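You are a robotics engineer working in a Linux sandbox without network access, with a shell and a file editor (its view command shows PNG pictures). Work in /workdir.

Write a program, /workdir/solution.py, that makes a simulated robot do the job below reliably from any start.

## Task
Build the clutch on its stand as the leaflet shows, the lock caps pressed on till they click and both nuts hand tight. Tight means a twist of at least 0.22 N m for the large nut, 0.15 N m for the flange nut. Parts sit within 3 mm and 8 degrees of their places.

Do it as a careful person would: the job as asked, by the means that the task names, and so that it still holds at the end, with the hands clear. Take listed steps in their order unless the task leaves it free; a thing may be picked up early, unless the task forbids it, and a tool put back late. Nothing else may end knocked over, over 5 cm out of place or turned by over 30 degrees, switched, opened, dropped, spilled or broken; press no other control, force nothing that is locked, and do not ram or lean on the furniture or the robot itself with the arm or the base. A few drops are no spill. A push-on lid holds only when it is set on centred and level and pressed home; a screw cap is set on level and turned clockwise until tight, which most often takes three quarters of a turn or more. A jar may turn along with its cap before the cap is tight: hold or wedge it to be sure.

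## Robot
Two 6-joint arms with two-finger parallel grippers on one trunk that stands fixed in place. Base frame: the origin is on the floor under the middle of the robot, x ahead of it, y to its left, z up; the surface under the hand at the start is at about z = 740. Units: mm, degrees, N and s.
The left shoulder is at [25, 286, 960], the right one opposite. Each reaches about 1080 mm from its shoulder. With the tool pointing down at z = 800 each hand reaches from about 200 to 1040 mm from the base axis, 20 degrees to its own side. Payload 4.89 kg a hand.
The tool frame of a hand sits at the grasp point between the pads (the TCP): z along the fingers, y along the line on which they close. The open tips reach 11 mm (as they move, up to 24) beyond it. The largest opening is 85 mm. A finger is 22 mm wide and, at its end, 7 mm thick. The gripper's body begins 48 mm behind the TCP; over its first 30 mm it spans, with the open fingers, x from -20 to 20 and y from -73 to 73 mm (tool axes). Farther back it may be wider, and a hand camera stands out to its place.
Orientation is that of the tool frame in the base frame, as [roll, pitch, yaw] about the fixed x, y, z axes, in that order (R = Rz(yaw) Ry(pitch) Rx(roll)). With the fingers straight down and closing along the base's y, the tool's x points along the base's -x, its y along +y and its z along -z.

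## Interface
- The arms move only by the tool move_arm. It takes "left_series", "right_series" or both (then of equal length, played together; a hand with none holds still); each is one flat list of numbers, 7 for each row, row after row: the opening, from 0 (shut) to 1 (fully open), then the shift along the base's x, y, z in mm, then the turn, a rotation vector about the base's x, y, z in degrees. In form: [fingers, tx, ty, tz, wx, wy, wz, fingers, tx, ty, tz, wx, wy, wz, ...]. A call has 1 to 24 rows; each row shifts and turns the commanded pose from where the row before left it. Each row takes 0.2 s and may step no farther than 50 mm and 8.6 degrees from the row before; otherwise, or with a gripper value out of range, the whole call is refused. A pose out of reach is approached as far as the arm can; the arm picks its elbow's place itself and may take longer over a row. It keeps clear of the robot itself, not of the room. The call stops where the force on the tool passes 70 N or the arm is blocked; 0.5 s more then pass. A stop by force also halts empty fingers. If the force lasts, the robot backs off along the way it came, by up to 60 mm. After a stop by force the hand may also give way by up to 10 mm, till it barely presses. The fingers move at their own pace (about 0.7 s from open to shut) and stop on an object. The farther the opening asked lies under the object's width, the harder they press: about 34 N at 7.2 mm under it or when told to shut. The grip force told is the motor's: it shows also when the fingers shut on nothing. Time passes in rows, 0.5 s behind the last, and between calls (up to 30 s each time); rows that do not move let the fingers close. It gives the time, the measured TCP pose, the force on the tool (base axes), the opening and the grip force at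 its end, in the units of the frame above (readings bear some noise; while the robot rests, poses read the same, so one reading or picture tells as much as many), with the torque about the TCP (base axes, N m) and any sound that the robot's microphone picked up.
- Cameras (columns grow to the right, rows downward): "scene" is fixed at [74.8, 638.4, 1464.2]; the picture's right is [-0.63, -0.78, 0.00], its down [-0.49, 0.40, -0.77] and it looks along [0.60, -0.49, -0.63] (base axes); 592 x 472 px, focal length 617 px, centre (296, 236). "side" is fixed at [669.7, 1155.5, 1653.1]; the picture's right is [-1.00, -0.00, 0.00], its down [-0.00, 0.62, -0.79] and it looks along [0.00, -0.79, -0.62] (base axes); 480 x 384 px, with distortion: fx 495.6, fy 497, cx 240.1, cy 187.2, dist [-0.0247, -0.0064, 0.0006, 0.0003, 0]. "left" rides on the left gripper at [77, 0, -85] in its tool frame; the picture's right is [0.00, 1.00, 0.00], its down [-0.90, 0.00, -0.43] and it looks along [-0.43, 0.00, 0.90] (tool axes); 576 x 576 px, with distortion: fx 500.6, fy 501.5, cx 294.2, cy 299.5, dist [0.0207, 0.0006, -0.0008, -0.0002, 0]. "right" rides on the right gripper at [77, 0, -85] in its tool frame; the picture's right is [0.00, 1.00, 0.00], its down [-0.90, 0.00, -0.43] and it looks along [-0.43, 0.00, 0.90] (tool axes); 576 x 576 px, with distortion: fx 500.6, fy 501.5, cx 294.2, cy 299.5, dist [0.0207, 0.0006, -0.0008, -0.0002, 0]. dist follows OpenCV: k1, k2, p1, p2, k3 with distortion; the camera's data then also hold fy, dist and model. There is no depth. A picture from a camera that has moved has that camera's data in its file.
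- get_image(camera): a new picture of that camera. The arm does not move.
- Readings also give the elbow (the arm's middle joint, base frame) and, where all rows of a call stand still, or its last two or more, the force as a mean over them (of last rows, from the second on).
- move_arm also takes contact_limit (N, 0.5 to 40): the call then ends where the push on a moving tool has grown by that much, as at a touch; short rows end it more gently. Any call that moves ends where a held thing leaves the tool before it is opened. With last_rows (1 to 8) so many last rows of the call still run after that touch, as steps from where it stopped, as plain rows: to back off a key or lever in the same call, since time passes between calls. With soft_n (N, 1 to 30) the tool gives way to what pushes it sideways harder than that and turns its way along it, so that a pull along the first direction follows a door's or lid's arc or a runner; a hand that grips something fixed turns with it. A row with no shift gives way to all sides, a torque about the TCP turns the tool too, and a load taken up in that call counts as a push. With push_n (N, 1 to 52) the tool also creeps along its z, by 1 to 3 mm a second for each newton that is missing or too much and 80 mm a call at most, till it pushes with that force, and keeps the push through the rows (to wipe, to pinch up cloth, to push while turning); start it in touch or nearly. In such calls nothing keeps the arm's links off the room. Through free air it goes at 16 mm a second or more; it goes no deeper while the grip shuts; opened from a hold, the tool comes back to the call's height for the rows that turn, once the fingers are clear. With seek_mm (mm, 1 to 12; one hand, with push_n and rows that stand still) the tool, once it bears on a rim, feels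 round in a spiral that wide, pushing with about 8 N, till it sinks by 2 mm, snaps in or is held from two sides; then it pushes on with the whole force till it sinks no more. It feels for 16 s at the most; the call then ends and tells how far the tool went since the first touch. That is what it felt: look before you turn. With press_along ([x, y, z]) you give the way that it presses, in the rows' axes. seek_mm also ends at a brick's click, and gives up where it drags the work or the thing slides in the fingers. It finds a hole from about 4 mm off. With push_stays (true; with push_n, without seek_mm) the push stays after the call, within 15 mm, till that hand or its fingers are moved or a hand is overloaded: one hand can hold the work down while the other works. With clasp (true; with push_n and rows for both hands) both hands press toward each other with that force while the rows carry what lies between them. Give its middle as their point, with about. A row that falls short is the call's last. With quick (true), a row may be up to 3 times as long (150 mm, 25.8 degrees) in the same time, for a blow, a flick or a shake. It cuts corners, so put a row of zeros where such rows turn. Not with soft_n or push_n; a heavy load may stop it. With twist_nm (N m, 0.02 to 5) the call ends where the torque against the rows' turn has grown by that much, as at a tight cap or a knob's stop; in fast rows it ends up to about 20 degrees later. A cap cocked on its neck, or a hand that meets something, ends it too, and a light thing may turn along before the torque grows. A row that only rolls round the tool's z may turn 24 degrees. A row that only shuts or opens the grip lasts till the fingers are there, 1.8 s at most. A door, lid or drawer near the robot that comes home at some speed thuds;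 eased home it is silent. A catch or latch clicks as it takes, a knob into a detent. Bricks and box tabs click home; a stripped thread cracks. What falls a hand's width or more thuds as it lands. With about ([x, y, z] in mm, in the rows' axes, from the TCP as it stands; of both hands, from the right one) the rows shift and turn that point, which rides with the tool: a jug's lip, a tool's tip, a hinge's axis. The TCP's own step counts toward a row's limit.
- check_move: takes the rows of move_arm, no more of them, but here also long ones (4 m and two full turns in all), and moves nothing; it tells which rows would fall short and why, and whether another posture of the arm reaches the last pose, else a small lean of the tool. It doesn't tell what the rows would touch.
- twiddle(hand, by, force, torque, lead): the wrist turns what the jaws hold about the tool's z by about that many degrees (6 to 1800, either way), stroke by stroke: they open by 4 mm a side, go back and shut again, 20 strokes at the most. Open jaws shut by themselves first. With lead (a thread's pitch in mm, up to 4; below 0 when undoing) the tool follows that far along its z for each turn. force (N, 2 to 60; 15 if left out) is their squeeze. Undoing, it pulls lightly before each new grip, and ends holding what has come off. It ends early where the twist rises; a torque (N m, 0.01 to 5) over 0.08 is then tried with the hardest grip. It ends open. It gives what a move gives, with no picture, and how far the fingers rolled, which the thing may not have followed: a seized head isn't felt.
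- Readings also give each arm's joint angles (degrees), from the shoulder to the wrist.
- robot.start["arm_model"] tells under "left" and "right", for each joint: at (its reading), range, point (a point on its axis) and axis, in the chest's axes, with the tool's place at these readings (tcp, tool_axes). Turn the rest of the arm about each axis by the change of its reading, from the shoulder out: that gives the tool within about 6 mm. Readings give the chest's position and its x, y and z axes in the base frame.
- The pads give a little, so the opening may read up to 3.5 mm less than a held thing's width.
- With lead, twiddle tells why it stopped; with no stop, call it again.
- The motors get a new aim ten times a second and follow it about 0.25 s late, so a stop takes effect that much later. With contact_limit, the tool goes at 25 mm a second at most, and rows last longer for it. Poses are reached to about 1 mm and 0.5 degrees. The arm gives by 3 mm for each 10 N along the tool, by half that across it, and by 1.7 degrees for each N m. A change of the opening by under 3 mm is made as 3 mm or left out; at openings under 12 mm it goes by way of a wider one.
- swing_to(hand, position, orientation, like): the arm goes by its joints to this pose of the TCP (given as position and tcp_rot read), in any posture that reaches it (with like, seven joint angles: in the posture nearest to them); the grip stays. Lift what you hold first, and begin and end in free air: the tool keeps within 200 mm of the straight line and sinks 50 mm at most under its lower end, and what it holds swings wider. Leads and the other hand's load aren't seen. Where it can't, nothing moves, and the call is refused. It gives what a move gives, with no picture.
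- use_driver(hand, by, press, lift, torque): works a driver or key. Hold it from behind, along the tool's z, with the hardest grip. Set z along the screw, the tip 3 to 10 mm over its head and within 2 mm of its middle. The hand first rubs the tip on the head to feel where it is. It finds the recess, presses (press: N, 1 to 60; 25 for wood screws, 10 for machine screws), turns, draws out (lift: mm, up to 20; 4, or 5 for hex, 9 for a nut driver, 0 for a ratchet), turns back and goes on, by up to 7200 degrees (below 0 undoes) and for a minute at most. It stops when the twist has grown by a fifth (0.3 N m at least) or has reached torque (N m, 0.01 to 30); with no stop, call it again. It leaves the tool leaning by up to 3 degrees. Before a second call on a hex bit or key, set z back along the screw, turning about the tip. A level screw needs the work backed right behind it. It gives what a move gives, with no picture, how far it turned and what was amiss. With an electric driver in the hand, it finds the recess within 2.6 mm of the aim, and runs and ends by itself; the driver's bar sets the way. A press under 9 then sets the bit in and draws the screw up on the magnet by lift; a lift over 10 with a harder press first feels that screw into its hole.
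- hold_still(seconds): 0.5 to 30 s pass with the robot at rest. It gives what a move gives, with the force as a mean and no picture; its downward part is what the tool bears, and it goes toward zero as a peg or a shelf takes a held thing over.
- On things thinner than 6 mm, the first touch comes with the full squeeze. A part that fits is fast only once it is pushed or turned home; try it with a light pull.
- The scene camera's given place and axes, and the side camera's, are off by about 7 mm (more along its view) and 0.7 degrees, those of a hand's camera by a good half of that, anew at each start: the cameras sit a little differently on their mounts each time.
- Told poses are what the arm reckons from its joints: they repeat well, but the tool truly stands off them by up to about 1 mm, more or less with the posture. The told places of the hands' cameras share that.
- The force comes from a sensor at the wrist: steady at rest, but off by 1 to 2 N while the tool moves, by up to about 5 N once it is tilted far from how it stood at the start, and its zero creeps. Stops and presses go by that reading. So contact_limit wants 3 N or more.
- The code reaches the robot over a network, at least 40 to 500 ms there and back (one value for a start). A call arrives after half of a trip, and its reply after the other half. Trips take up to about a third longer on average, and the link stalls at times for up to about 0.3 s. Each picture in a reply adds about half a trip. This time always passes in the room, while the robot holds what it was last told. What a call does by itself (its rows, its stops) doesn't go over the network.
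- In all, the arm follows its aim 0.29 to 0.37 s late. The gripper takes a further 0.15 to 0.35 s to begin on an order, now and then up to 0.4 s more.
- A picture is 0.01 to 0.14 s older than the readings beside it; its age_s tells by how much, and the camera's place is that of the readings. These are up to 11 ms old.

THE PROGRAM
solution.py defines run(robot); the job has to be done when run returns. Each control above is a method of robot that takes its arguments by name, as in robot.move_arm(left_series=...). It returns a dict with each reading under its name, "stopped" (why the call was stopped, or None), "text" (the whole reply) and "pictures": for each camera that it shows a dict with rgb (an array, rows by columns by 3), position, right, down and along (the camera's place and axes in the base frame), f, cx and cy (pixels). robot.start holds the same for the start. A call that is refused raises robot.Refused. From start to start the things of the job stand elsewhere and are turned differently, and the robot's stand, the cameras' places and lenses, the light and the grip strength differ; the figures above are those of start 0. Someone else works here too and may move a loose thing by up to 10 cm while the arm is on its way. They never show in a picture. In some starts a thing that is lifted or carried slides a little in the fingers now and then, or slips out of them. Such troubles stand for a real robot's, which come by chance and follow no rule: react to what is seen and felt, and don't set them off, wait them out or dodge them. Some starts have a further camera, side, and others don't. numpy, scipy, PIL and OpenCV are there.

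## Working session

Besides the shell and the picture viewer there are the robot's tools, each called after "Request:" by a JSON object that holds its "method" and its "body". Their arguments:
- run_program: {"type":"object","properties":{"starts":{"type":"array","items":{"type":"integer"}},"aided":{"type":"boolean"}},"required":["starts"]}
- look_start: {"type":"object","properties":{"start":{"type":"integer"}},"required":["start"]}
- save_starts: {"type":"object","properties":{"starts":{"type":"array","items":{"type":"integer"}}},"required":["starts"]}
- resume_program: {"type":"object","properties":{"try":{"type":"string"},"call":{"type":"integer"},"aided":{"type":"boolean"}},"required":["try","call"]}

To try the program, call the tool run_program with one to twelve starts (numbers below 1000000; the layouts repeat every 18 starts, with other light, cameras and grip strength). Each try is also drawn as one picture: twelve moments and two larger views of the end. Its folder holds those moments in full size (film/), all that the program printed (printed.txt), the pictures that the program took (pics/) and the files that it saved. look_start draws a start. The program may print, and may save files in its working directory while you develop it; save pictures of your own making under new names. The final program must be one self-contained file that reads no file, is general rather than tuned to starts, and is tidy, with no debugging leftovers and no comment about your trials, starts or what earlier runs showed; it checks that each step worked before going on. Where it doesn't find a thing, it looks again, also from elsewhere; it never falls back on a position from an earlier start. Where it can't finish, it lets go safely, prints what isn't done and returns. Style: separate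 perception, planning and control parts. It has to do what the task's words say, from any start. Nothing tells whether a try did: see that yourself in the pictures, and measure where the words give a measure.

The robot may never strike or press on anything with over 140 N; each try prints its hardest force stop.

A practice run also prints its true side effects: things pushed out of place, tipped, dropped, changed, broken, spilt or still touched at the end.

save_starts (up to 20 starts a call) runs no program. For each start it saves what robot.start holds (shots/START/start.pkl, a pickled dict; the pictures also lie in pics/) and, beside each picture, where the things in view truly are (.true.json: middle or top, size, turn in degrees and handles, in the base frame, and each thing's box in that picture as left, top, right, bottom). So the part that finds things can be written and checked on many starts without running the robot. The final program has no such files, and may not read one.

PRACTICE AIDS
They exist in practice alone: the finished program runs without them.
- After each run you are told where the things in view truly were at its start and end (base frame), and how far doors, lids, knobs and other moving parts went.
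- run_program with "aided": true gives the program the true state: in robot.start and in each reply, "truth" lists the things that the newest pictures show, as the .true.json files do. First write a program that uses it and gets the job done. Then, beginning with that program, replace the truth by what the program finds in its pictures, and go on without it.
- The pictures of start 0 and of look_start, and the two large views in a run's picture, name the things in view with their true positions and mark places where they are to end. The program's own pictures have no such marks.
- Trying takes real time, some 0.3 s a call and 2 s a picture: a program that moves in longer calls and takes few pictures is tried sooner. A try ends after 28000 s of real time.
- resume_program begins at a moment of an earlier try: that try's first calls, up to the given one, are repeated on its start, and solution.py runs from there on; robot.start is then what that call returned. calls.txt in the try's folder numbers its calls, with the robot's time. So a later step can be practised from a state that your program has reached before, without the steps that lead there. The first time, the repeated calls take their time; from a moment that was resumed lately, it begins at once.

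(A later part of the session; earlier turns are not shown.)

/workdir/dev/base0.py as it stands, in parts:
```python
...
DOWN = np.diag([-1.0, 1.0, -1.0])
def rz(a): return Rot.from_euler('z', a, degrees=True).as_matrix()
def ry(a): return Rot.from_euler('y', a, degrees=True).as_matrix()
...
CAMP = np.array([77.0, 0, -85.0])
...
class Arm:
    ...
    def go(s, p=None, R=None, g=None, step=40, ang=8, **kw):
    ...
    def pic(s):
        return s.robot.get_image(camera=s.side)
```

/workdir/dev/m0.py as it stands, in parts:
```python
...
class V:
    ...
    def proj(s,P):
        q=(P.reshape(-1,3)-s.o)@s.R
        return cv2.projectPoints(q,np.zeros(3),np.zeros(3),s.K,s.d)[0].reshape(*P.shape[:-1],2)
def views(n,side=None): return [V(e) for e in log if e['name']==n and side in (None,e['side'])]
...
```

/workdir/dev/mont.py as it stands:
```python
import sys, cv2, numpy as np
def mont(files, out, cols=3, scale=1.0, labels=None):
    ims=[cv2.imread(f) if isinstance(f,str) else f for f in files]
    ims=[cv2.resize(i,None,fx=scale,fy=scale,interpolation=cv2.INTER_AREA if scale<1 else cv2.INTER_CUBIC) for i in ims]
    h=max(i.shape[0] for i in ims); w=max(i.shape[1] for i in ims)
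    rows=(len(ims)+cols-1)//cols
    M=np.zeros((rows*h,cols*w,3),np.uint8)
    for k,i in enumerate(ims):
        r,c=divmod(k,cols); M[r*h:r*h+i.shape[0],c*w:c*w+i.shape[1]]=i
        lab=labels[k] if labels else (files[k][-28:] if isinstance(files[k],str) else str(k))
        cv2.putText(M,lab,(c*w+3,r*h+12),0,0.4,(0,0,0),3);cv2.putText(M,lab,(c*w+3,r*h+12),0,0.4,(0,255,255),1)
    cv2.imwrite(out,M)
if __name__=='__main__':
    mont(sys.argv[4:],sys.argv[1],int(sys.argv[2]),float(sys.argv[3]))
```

View /workdir/view/a.png

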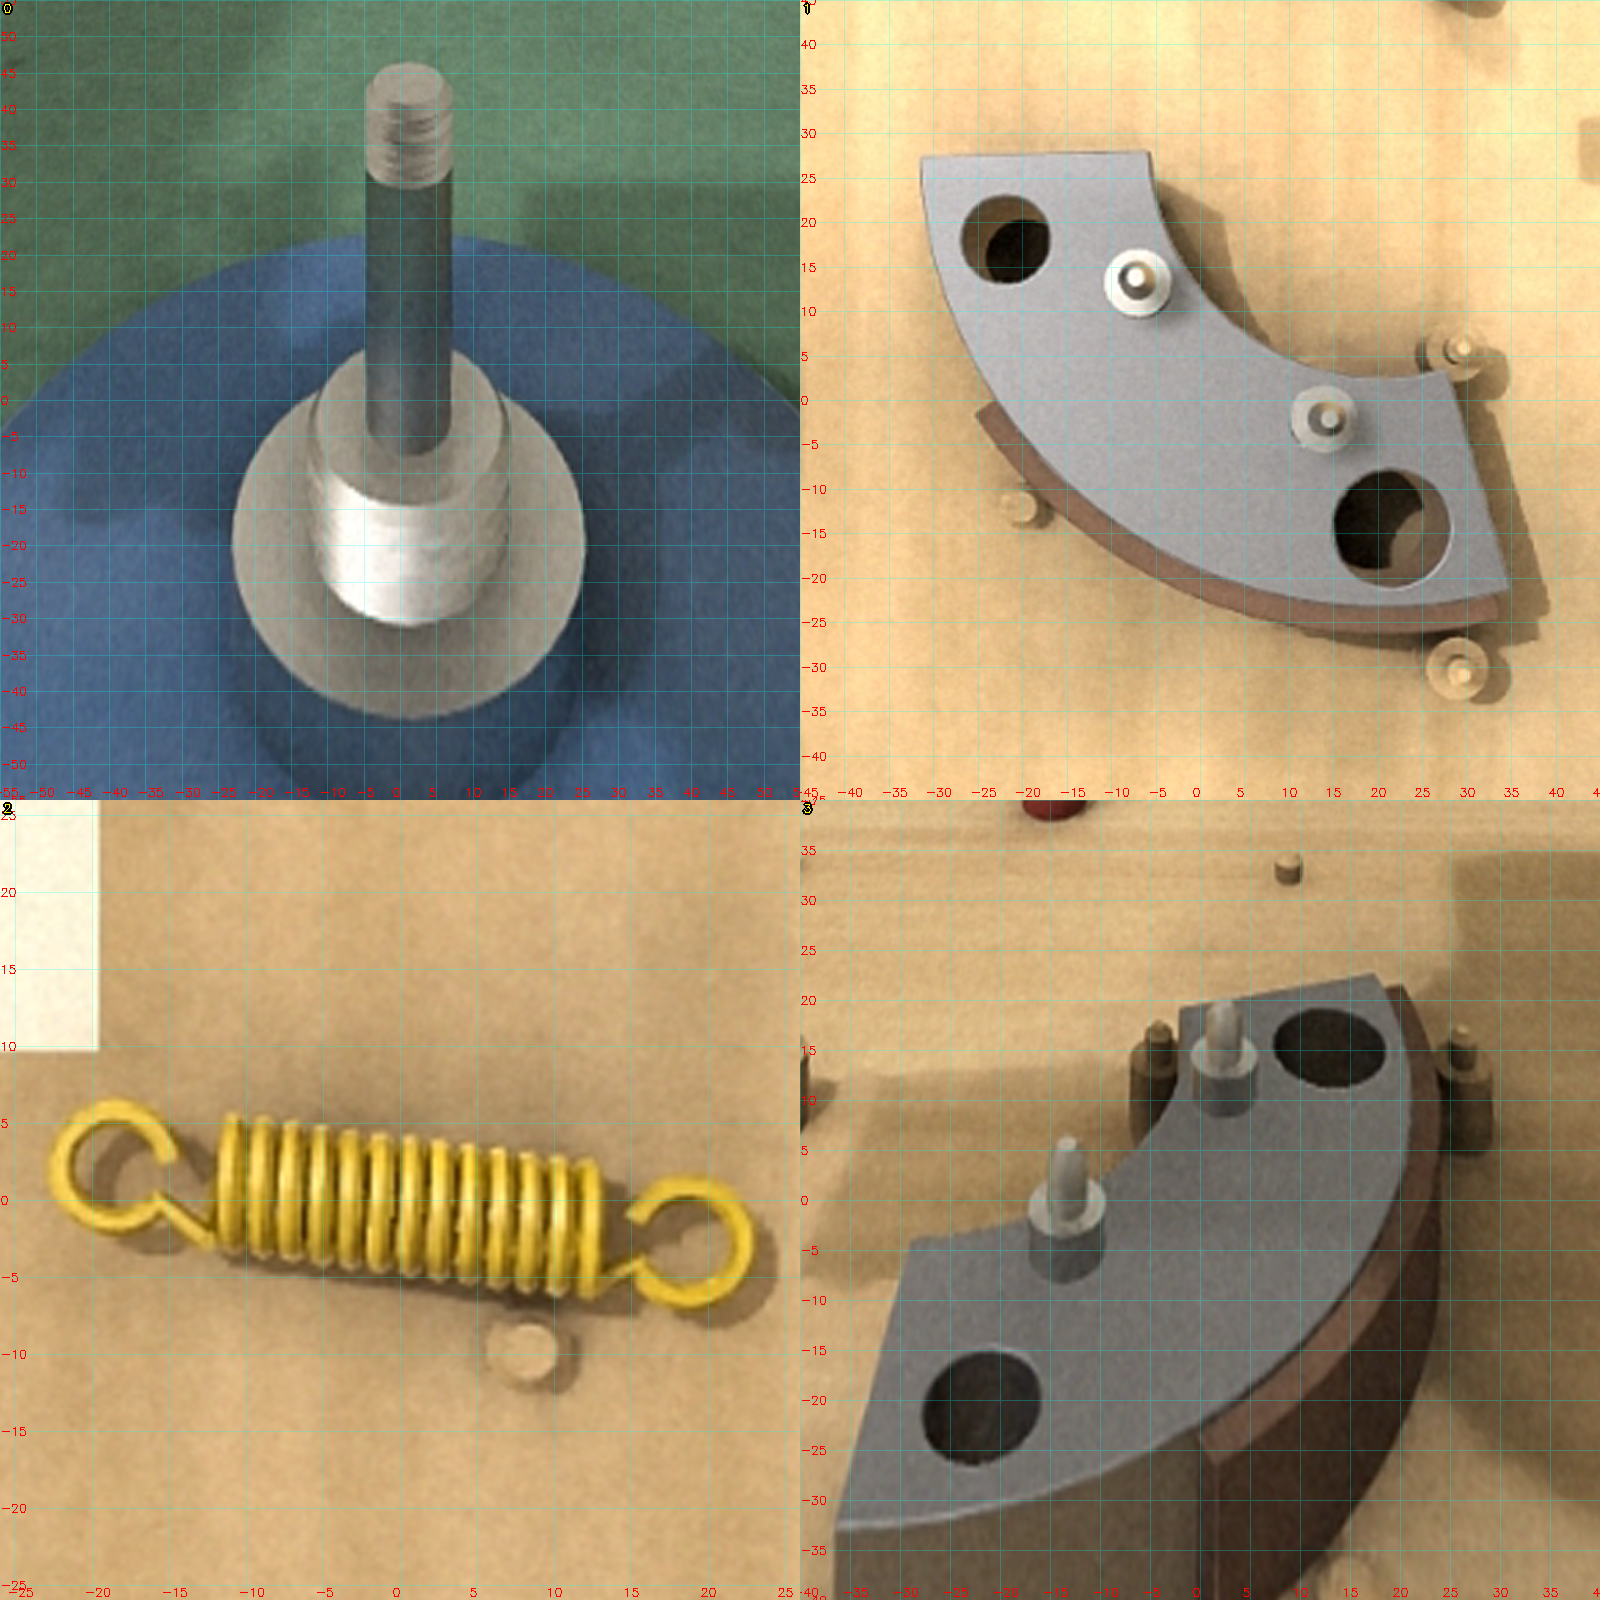

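```bash
cd /workdir && cat >> dev/m0.py <<'E'
from scipy.optimize import least_squares
def grad(v):
    if not hasattr(v,'gx'):
        im=cv2.GaussianBlur(v.rgb.astype(np.float32),(0,0),.7)
        v.gx=cv2.Scharr(im,-1,1,0)/32;v.gy=cv2.Scharr(im,-1,0,1)/32
def search(v,uv,n,L):
    grad(v);t=np.arange(-L,L+.01,.25)
    q=(uv[:,None]+n[:,None]*t[None,:,None]).astype(np.float32)
    gx=cv2.remap(v.gx,q[...,0],q[...,1],cv2.INTER_CUBIC);gy=cv2.remap(v.gy,q[...,0],q[...,1],cv2.INTER_CUBIC)
    s=np.linalg.norm(gx*n[:,None,0,None]+gy*n[:,None,1,None],axis=2)
    c=np.linalg.norm(gx*n[:,None,1,None]-gy*n[:,None,0,None],axis=2)
    k=s.argmax(1);i=np.arange(len(k));ok=(k>0)&(k<len(t)-1)&(s[i,k]>5)&(c[i,k]<.4*s[i,k])
    return uv+n*t[k][:,None],ok
def fitcurve(vs,f,x,Ls=(5,4,3,2,1.5,1.5),name=''):
    x=np.array(x,float)
    for L in Ls:
        D=[]
        for v in vs:
            uv=v.proj(f(x));tg=np.gradient(uv,axis=0);n=tg[:,::-1]*[1,-1];n/=np.linalg.norm(n,axis=1)[:,None]
            q,ok=search(v,uv,n,L);D.append((q,n,ok))
        res=lambda x:np.concatenate([((v.proj(f(x))-q)*n).sum(1)[ok] for v,(q,n,ok) in zip(vs,D)])
        x=least_squares(res,x,loss='cauchy',f_scale=L/4).x
    r=res(x);print(name,x,'n',round(len(r)/len(vs)/len(uv),2),'med',np.median(abs(r)).round(2));return x
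A=np.linspace(0,2*np.pi,90,endpoint=False)
def circ(x):
    P=np.c_[x[3]*np.cos(A),x[3]*np.sin(A),0*A]
    if len(x)>4: P=Rot.from_rotvec([x[4],x[5],0],degrees=True).apply(P)
    return P+x[:3]
def onz(v,u,z):
    n=cv2.undistortPoints(np.array([[u]],float),v.K,v.d)[0,0];d=v.R@[*n,1];return v.o+d*(z-v.o[2])/d[2]
E
python3 - <<'E'
import sys;sys.path.insert(0,'dev')
from m0 import *
for s in('left','right'):
    vs=views('stand',s)
    c=fitcurve(vs,circ,[687,-1.5,772,24],name='flange')
    for n,z,r in(('base',756,72),('base2',753,75),('boss',788,13),('tip',833.5,5)): fitcurve(vs,circ,[c[0],c[1],z,r],(3,2,1.5,1.5),name=n)
vs=views('plate')
c=fitcurve(vs,circ,[782,248,766,54],name='plate');fitcurve(vs,circ,[*c[:3],14.3],(2,1.5,1.5),name='hole')
for u,z,r in(((896,731),791,2.4),((707,908),791,2.4),((952,980),791,2.4),((738,806),777,1.8),((969,806),777,1.8),((854,1009),777,1.8)):
    p=onz(vs[1],(u[0]-576,u[1]-576),z);x=fitcurve(vs,circ,[*p,r],(3,2,2,1.5),name='pin');d=x[:3]-c[:3];print('   r',np.hypot(*d[:2]),'a',np.degrees(np.arctan2(d[1],d[0]))%120,d[2])
    if z>780: fitcurve(vs,circ,[*x[:2],783,4.4],(3,2,2,1.5),name='  shoulder')
    fitcurve(vs,circ,[*x[:2],c[2],4.4 if z>780 else 2.5],(2,2,1.5),name='  foot')
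vs=views('drum')
for n,z,r in(('top',783,59),('hub',794,13),('bore',794,7),('foot',749,59)): fitcurve(vs,circ,[807,406,z,r],name=n)
fitcurve(vs,circ,[*onz(vs[0],(246,193),784),7],name='hole')
vs=views('washer')
for n,z,r in(('washer',763,13),('bore',763,7)): fitcurve(vs,circ,[600,280,z,r],name=n)
vs=views('spacer')
for n,z,r in(('spacer',754,10),('bore',754,7)): fitcurve(vs,circ,[653,130,z,r],name=n)
vs=views('damper')[:3]
for n,z,r in(('damper',761,6),('bore',761,3)): fitcurve(vs,circ,[717,-233,z,r],name=n)
vs=views('cap');fitcurve(vs,circ,[*onz(vs[2],(299,1458-1152),758),6],name='cap')
def hexa(x):
    a=np.radians(x[4])+np.arange(7)*np.pi/3;Vv=np.c_[np.cos(a),np.sin(a),0*a]*x[3]/np.sqrt(3)
    return np.concatenate([np.linspace(Vv[i],Vv[i+1],15,endpoint=False) for i in range(6)])+x[:3]
vs=views('nut');c=fitcurve(vs,hexa,[686,354,759,39,-27],name='nut');fitcurve(vs,circ,[*c[:3],14.2],name='bore')
vs=views('flange');p=onz(vs[2],(878-576,880-576),762);c=fitcurve(vs,circ,[*p,6.7],name='fl bore');fitcurve(vs,hexa,[*c[:3],19,0],name='fl hex');fitcurve(vs,circ,[*c[:2],751,12],name='fl fl')
vs=views('ring')
for n,z,r in(('rim',758,52.5),('inner',749,36.5)): fitcurve(vs,circ,[641,469,z,r,-9,0],name=n)
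fitcurve(vs,circ,[*onz(vs[0],(160,1382-1152),755),4,-9,0],name='hole')
vs=views('shoe')
H=[fitcurve(vs,circ,[610+x,-263+y,z,r],(3,2,2,1.5),name=n) for n,x,y,z,r in(('pivot',-22,18,765,4.8),('damp',21.7,-14.3,765,6.5),('post',-7,13,769.5,3.5),('post',13.6,-2,769.5,3.5),('tip',-7,13,776,1),('tip',13.6,-2,776,1))]
def sector(x):
    a=np.radians(np.linspace(x[5],x[6],50));u=np.c_[np.cos(a),np.sin(a),0*a]
    return np.concatenate([u*x[4],np.linspace(u[-1]*x[4],u[-1]*x[3],20)[1:-1],(u*x[3])[::-1],np.linspace(u[0]*x[3],u[0]*x[4],20)[1:-1]])+x[:3]
c=fitcurve(vs,sector,[610+20,-263+29,765,26,52,182,286],name='shoe')
for h in H: d=h[:3]-c[:3];print(np.hypot(*d[:2]).round(2),(np.degrees(np.arctan2(d[1],d[0]))%360-(c[5]+c[6])/2).round(2),d[2].round(2))
E
```

```text
flange [688.21  -1.29 773.76  24.14] n 0.9 med 0.25
base [688.21  -1.28 760.9   71.06] n 0.73 med 0.26
base2 [688.22  -1.29 756.8   75.06] n 0.94 med 0.27
boss [688.21  -1.25 787.12  12.75] n 0.79 med 0.27
tip [688.19  -1.24 833.37   4.82] n 0.89 med 0.25
flange [687.47  -1.65 773.53  24.09] n 0.9 med 0.25
base [687.45  -1.65 760.68  71.08] n 0.72 med 0.25
base2 [687.48  -1.61 756.35  75.14] n 0.89 med 0.25
boss [687.48  -1.69 787.01  12.78] n 0.77 med 0.26
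tip [687.49  -1.66 833.24   4.81] n 0.94 med 0.26
plate [782.98 248.31 765.74  53.68] n 0.76 med 0.28
hole [782.98 248.29 765.73  14.75] n 0.87 med 0.28
pin [741.23 261.08 790.93   2.31] n 0.91 med 0.23
   r 43.66294057839555 a 42.99368487453307 25.19697917235999
  shoulder [741.22 261.08 781.41   4.47] n 0.65 med 0.25
  foot [741.2  261.08 765.69   4.45] n 0.55 med 0.24
pin [792.72 205.88 790.93   2.31] n 0.78 med 0.24
   r 43.533904247834315 a 42.92532644748718 25.197239890697233
  shoulder [792.73 205.86 781.49   4.5 ] n 0.67 med 0.27
  foot [792.78 205.81 765.58   4.44] n 0.55 med 0.26
pin [814.85 278.05 790.96   2.3 ] n 0.59 med 0.3
   r 43.581105697926034 a 43.01601324236331 25.22215096577827
  shoulder [814.81 278.11 781.53   4.57] n 0.63 med 0.27
  foot [814.9  278.09 765.64   4.47] n 0.5 med 0.29
pin [761.4  211.03 776.7    2.5 ] n 0.71 med 0.24
   r 43.08126228339848 a 119.93719209535143 10.960521851230737
  foot [761.33 210.98 765.75   2.48] n 0.51 med 0.26
pin [760.66 285.46 776.8    1.96] n 0.59 med 0.47
   r 43.338275697321876 a 1.00302690011614 11.0690524173948
  foot [761.38 285.66 765.76   2.45] n 0.53 med 0.25
pin [826.1  248.25 776.5    2.49] n 0.75 med 0.34
   r 43.12026589049549 a 119.91409294141116 10.76005579405296
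  foot [826.09 248.31 765.66   2.46] n 0.57 med 0.26
top [807.85 406.51 781.22  58.43] n 0.75 med 0.38
hub [807.86 406.49 793.05  12.99] n 0.93 med 0.26
bore [807.82 406.51 792.21   6.46] n 0.71 med 0.27
foot [807.71 406.46 748.99  58.78] n 0.19 med 0.38
hole [774.82 398.19 782.91   6.77] n 0.87 med 0.26
washer [601.04 280.19 762.23  12.94] n 0.96 med 0.47
bore [600.9  280.14 762.25   6.26] n 0.93 med 0.25
spacer [653.67 130.47 753.58   9.95] n 0.99 med 0.25
bore [653.64 130.49 753.35   6.3 ] n 0.78 med 0.25
damper [ 716.96 -234.04  761.55    6.88] n 0.11 med 0.36
bore [ 719.34 -233.48  758.73    1.86] n 0.13 med 0.21
cap [ 656.34 -403.63  758.95    5.5 ] n 0.25 med 0.21
nut [686.95 354.23 758.49  38.81 -26.9 ] n 0.94 med 0.27
bore [686.89 354.27 758.75  14.38] n 0.92 med 0.28
fl bore [618.89 227.23 761.7    6.42] n 0.82 med 0.47
fl hex [618.88 227.21 761.54  18.74  -2.9 ] n 0.9 med 0.46
fl fl [619.06 227.09 750.55  11.92] n 0.56 med 0.35
rim [641.9  468.82 757.48  51.78  -8.59  -0.26] n 0.76 med 0.28
inner [641.93 468.51 749.54  37.3   -8.64   0.03] n 0.85 med 0.25
hole [618.65 432.1  755.07   3.74  -9.94  -0.63] n 0.82 med 0.25
pivot [ 588.23 -245.09  765.74    4.97] n 0.99 med 0.43
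damp [ 631.4  -277.39  765.83    6.55] n 0.98 med 0.41
post [ 603.24 -250.31  770.07    3.61] n 0.79 med 0.27
post [ 623.53 -265.2   770.04    3.6 ] n 0.78 med 0.29
tip [ 603.26 -250.3   775.82    0.9 ] n 0.65 med 0.31
tip [ 623.54 -265.09  775.62    0.89] n 0.58 med 0.27
shoe [ 630.41 -234.26  765.62   26.22   51.93  181.78  286.1 ] n 0.91 med 0.3
43.54 -39.54 0.12
43.15 37.38 0.21
31.56 -23.36 4.45
31.69 23.54 4.43
31.53 -23.36 10.2
31.59 23.5 10.0
```

```bash
cd /workdir
cat dev/base0.py > solution.py; cat >> solution.py <<'E'
AL=np.array([-np.sin(np.radians(25.5)),0,np.cos(np.radians(25.5))])
def run(robot):
    L, Rr = Arm(robot,'left'), Arm(robot,'right')
    log=[]
    T=robot.start['truth']; T=T['things'] if isinstance(T,dict) else T
    get=lambda n:[np.array(t['centre']) for t in T if n in t['name']]
    def look(A,name,p,yaw,tilt,d):
        R=rz(yaw)@ry(-tilt)@DOWN
        c=np.array(p)-R@AL*d
        A.p=A.mp.copy()
        A.go(c-R@CAMP,R,step=40)
        r=A.pic()
        log.append(dict(side=A.side,name=name,yaw=yaw,tilt=tilt,aim=np.array(p),pic=r['pictures'][A.side],read={k:v for k,v in A.r.items() if k not in('pictures','truth')},truth=r['truth']))
    st=get('stand')[0]
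    db=(get('plate')[0]+get('washer')[0])/2+[0,50,0]
    sb=np.array([db[0],np.mean([p[1] for n in ('shoe','damper','spring') for p in get(n)]),0])
    for A,b,sg in ((L,db,1),(Rr,sb,-1)):
        A.go([500,sg*300,1090],DOWN)
    for A,b,sg in ((L,db,1),(Rr,sb,-1)):
        for x in (500,780): look(A,'over',(x+80,sg*240,740),0,-15,480)
        for dx,dy in ((1,1),(-1,1),(-1,-1),(1,-1)): look(A,'survey',(b[0]+dx*110+55,b[1]+sg*dy*70,745),0,-15,330)
        for yaw,tilt in ((0,-25),(0,20),(-110,0),(0,0),(110,0)):
            look(A,'stand',st+[0,0,13],yaw,tilt,190)
        A.go([500,sg*300,1090],DOWN)
    pickle.dump(log,open('log.pkl','wb'))
E
```

```text
(no output)
```

Request:
{"method": "run_program", "body": {"starts": [0,1,2], "aided": true}}

```text
start 0: the program ran to its end; ended at 72 s after 48 calls; force stops 0; side effects: none; picture: runs/006_start0/film.png
truly, at the start (base frame, mm): clutch stand middle [687.0, -1.0, 787.0], turned -152.0 degrees; drive plate middle [782.0, 248.0, 777.0], turned -90.0 degrees; clutch drum middle [807.0, 406.0, 771.0], turned -166.0 degrees; retaining ring middle [641.0, 469.0, 753.0], turned 105.0 degrees; brass spacer middle [653.0, 130.0, 747.0], turned 169.0 degrees; thick washer middle [600.0, 280.0, 761.0], turned -90.0 degrees; clutch shoe middle [865.0, -162.0, 760.0], turned 56.0 degrees; rubber damper middle [581.0, -130.0, 746.0], turned 93.0 degrees; clutch spring middle [580.0, -351.0, 753.0], turned 173.0 degrees; clutch shoe middle [610.0, -263.0, 762.0], turned -126.0 degrees; rubber damper middle [717.0, -233.0, 755.0], turned -18.0 degrees; clutch spring middle [869.0, -277.0, 747.0], turned 29.0 degrees; clutch shoe middle [801.0, -409.0, 762.0], turned 53.0 degrees; rubber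 damper middle [711.0, -435.0, 746.0], turned 107.0 degrees; clutch spring middle [655.0, -131.0, 744.0], turned -164.0 degrees; large nut middle [686.0, 354.0, 754.0], turned -57.0 degrees
truly, at the end (base frame, mm): clutch stand middle [687.0, -1.0, 787.0], turned -152.0 degrees; drive plate middle [782.0, 248.0, 777.0], turned -90.0 degrees; clutch drum middle [807.0, 406.0, 771.0], turned -166.0 degrees; retaining ring middle [641.0, 469.0, 753.0], turned 105.0 degrees; brass spacer middle [653.0, 130.0, 747.0], turned 169.0 degrees; thick washer middle [600.0, 280.0, 761.0], turned -90.0 degrees; clutch shoe middle [865.0, -162.0, 760.0], turned 56.0 degrees; rubber damper middle [581.0, -130.0, 746.0], turned 93.0 degrees; clutch spring middle [580.0, -351.0, 753.0], turned 173.0 degrees; clutch shoe middle [610.0, -263.0, 762.0], turned -126.0 degrees; rubber damper middle [717.0, -233.0, 755.0], turned -18.0 degrees; clutch spring middle [869.0, -277.0, 747.0], turned 29.0 degrees; clutch shoe middle [801.0, -409.0, 762.0], turned 53.0 degrees; rubber damper middle [711.0, -435.0, 746.0], turned 107.0 degrees; clutch spring middle [655.0, -131.0, 744.0], turned -164.0 degrees; large nut middle [686.0, 354.0, 754.0], turned -57.0 degrees
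short left [ 825.  240. 1110.] [ 793.4  240.1 1108.8] : [7.1, -411.1, 1382.1]
left joints allow a turn about the tool's z of: [170.0, -170.0]
chest position: [0.0, -0.0, 960.0]
chest axes: [[1.0, -0.0001, 0.0001], [0.0001, 1.0, 0.0], [-0.0001, 0.0, 1.0]]
short right [ 825. -240. 1110.] [ 793.3 -239.4 1108.9] t by 32.0 mm and 0.0 degrees)
right joints allow a turn about the tool's z of: [170.0, -170.0]
chest position: [0.1, -0.0, 960.0]
chest axes: [[1.0, 0.0, 0.0], [0.0, 1.0, -0.0001], [0.0, 0.0001, 1.0]]

start 1: the program ran to its end; ended at 67 s after 48 calls; force stops 0; side effects: none; picture: runs/006_start1/film.png
truly, at the start (base frame, mm): clutch stand middle [578.0, -24.0, 787.0], turned -17.0 degrees; drive plate middle [629.0, 244.0, 777.0], turned -91.0 degrees; clutch drum middle [714.0, 390.0, 770.0], turned -173.0 degrees; retaining ring middle [417.0, 456.0, 752.0], turned 40.0 degrees; brass spacer middle [576.0, 136.0, 747.0], turned 40.0 degrees; thick washer middle [448.0, 278.0, 761.0], turned -91.0 degrees; clutch shoe middle [636.0, -188.0, 762.0], turned -90.0 degrees; rubber damper middle [387.0, -373.0, 746.0], turned -74.0 degrees; clutch spring middle [405.0, -429.0, 744.0], turned 10.0 degrees; clutch shoe middle [606.0, -271.0, 762.0], turned -166.0 degrees; rubber damper middle [498.0, -329.0, 755.0], turned -172.0 degrees; clutch spring middle [465.0, -253.0, 755.0], turned -4.0 degrees; clutch shoe middle [636.0, -358.0, 762.0], turned -90.0 degrees; rubber damper middle [608.0, -407.0, 755.0], turned 169.0 degrees; clutch spring middle [378.0, -289.0, 744.0], turned 71.0 degrees; large nut middle [555.0, 235.0, 754.0], turned 90.0 degrees
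truly, at the end (base frame, mm): clutch stand middle [578.0, -24.0, 787.0], turned -17.0 degrees; drive plate middle [629.0, 244.0, 777.0], turned -91.0 degrees; clutch drum middle [714.0, 390.0, 770.0], turned -173.0 degrees; retaining ring middle [417.0, 456.0, 752.0], turned 40.0 degrees; brass spacer middle [576.0, 136.0, 747.0], turned 40.0 degrees; thick washer middle [448.0, 278.0, 761.0], turned -91.0 degrees; clutch shoe middle [636.0, -188.0, 762.0], turned -90.0 degrees; rubber damper middle [387.0, -373.0, 746.0], turned -74.0 degrees; clutch spring middle [405.0, -429.0, 744.0], turned 10.0 degrees; clutch shoe middle [606.0, -271.0, 762.0], turned -166.0 degrees; rubber damper middle [498.0, -329.0, 755.0], turned -172.0 degrees; clutch spring middle [465.0, -253.0, 755.0], turned -4.0 degrees; clutch shoe middle [636.0, -358.0, 762.0], turned -90.0 degrees; rubber damper middle [608.0, -407.0, 755.0], turned 169.0 degrees; clutch spring middle [378.0, -289.0, 744.0], turned 71.0 degrees; large nut middle [555.0, 235.0, 754.0], turned 90.0 degrees
short left [ 825.  240. 1110.] [ 794.   240.7 1108.1] , -410.9, 1382.3]
left joints allow a turn about the tool's z of: [170.0, -170.0]
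chest position: [0.1, 0.1, 959.9]
chest axes: [[1.0, -0.0001, -0.0001], [0.0001, 1.0, -0.0001], [0.0001, 0.0001, 1.0]]
short right [ 825. -240. 1110.] [ 792.5 -240.3 1109.5] .0 mm and 0.0 degrees)
right joints allow a turn about the tool's z of: [170.0, -170.0]
chest position: [-0.0, 0.1, 959.9]
chest axes: [[1.0, 0.0, 0.0001], [0.0, 1.0, -0.0001], [-0.0001, 0.0001, 1.0]]

start 2: the program ran to its end; ended at 76 s after 48 calls; force stops 0; side effects: none; picture: runs/006_start2/film.png
truly, at the start (base frame, mm): clutch stand middle [549.0, -54.0, 787.0], turned -73.0 degrees; drive plate middle [632.0, 198.0, 777.0], turned -90.0 degrees; clutch drum middle [662.0, 361.0, 771.0], turned -114.0 degrees; retaining ring middle [480.0, 377.0, 754.0], turned 57.0 degrees; brass spacer middle [619.0, 68.0, 747.0], turned 68.0 degrees; thick washer middle [450.0, 230.0, 761.0], turned -90.0 degrees; clutch shoe middle [636.0, -238.0, 762.0], turned -90.0 degrees; rubber damper middle [690.0, -181.0, 746.0], turned -67.0 degrees; clutch spring middle [494.0, -469.0, 753.0], turned 33.0 degrees; clutch shoe middle [670.0, -296.0, 762.0], turned 83.0 degrees; rubber damper middle [538.0, -269.0, 755.0], turned -124.0 degrees; clutch spring middle [572.0, -338.0, 753.0], turned -107.0 degrees; clutch shoe middle [625.0, -507.0, 753.0], turned -104.0 degrees; rubber damper middle [616.0, -428.0, 755.0], turned -25.0 degrees; clutch spring middle [421.0, -193.0, 753.0], turned -142.0 degrees; large nut middle [532.0, 193.0, 754.0], turned -35.0 degrees
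truly, at the end (base frame, mm): clutch stand middle [549.0, -54.0, 787.0], turned -73.0 degrees; drive plate middle [632.0, 198.0, 777.0], turned -90.0 degrees; clutch drum middle [662.0, 361.0, 771.0], turned -114.0 degrees; retaining ring middle [480.0, 377.0, 754.0], turned 57.0 degrees; brass spacer middle [619.0, 68.0, 747.0], turned 68.0 degrees; thick washer middle [450.0, 230.0, 761.0], turned -90.0 degrees; clutch shoe middle [636.0, -238.0, 762.0], turned -90.0 degrees; rubber damper middle [690.0, -181.0, 746.0], turned -67.0 degrees; clutch spring middle [494.0, -469.0, 753.0], turned 33.0 degrees; clutch shoe middle [670.0, -296.0, 762.0], turned 83.0 degrees; rubber damper middle [538.0, -269.0, 755.0], turned -124.0 degrees; clutch spring middle [572.0, -338.0, 753.0], turned -107.0 degrees; clutch shoe middle [625.0, -507.0, 753.0], turned -104.0 degrees; rubber damper middle [616.0, -428.0, 755.0], turned -25.0 degrees; clutch spring middle [421.0, -193.0, 753.0], turned -142.0 degrees; large nut middle [532.0, 193.0, 754.0], turned -35.0 degrees
short left [ 825.  240. 1110.] [ 793.5  239.9 1109. ]  [7.1, -411.0, 1382.0]
left joints allow a turn about the tool's z of: [170.0, -170.0]
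chest position: [-0.3, -0.0, 960.1]
chest axes: [[1.0, 0.0, 0.0001], [0.0, 1.0, 0.0001], [-0.0001, -0.0001, 1.0]]
short right [ 825. -240. 1110.] [ 794.1 -240.1 1108.8] 0 mm and 0.0 degrees)
right joints allow a turn about the tool's z of: [170.0, -170.0]
chest position: [-0.2, -0.1, 960.1]
chest axes: [[1.0, 0.0, -0.0001], [0.0, 1.0, 0.0001], [0.0001, -0.0001, 1.0]]
```

```bash
df -h /workdir | tail -1; du -sh /workdir/runs
```

```text
/dev/vda        252G  1.9G   80G   3% /
438M	/workdir/runs
```

```bash
cd /workdir && sed -i "s/for x in (500,780): look(A,'over',(x+80,sg\*240,740),0,-15,480)/for x,t in ((500,-15),(780,-5)): look(A,'over',(x+80,sg*240,740),0,t,480)/" solution.py && grep -n "'over'" solution.py
```

```text
67:        for x,t in ((500,-15),(780,-5)): look(A,'over',(x+80,sg*240,740),0,t,480)
```

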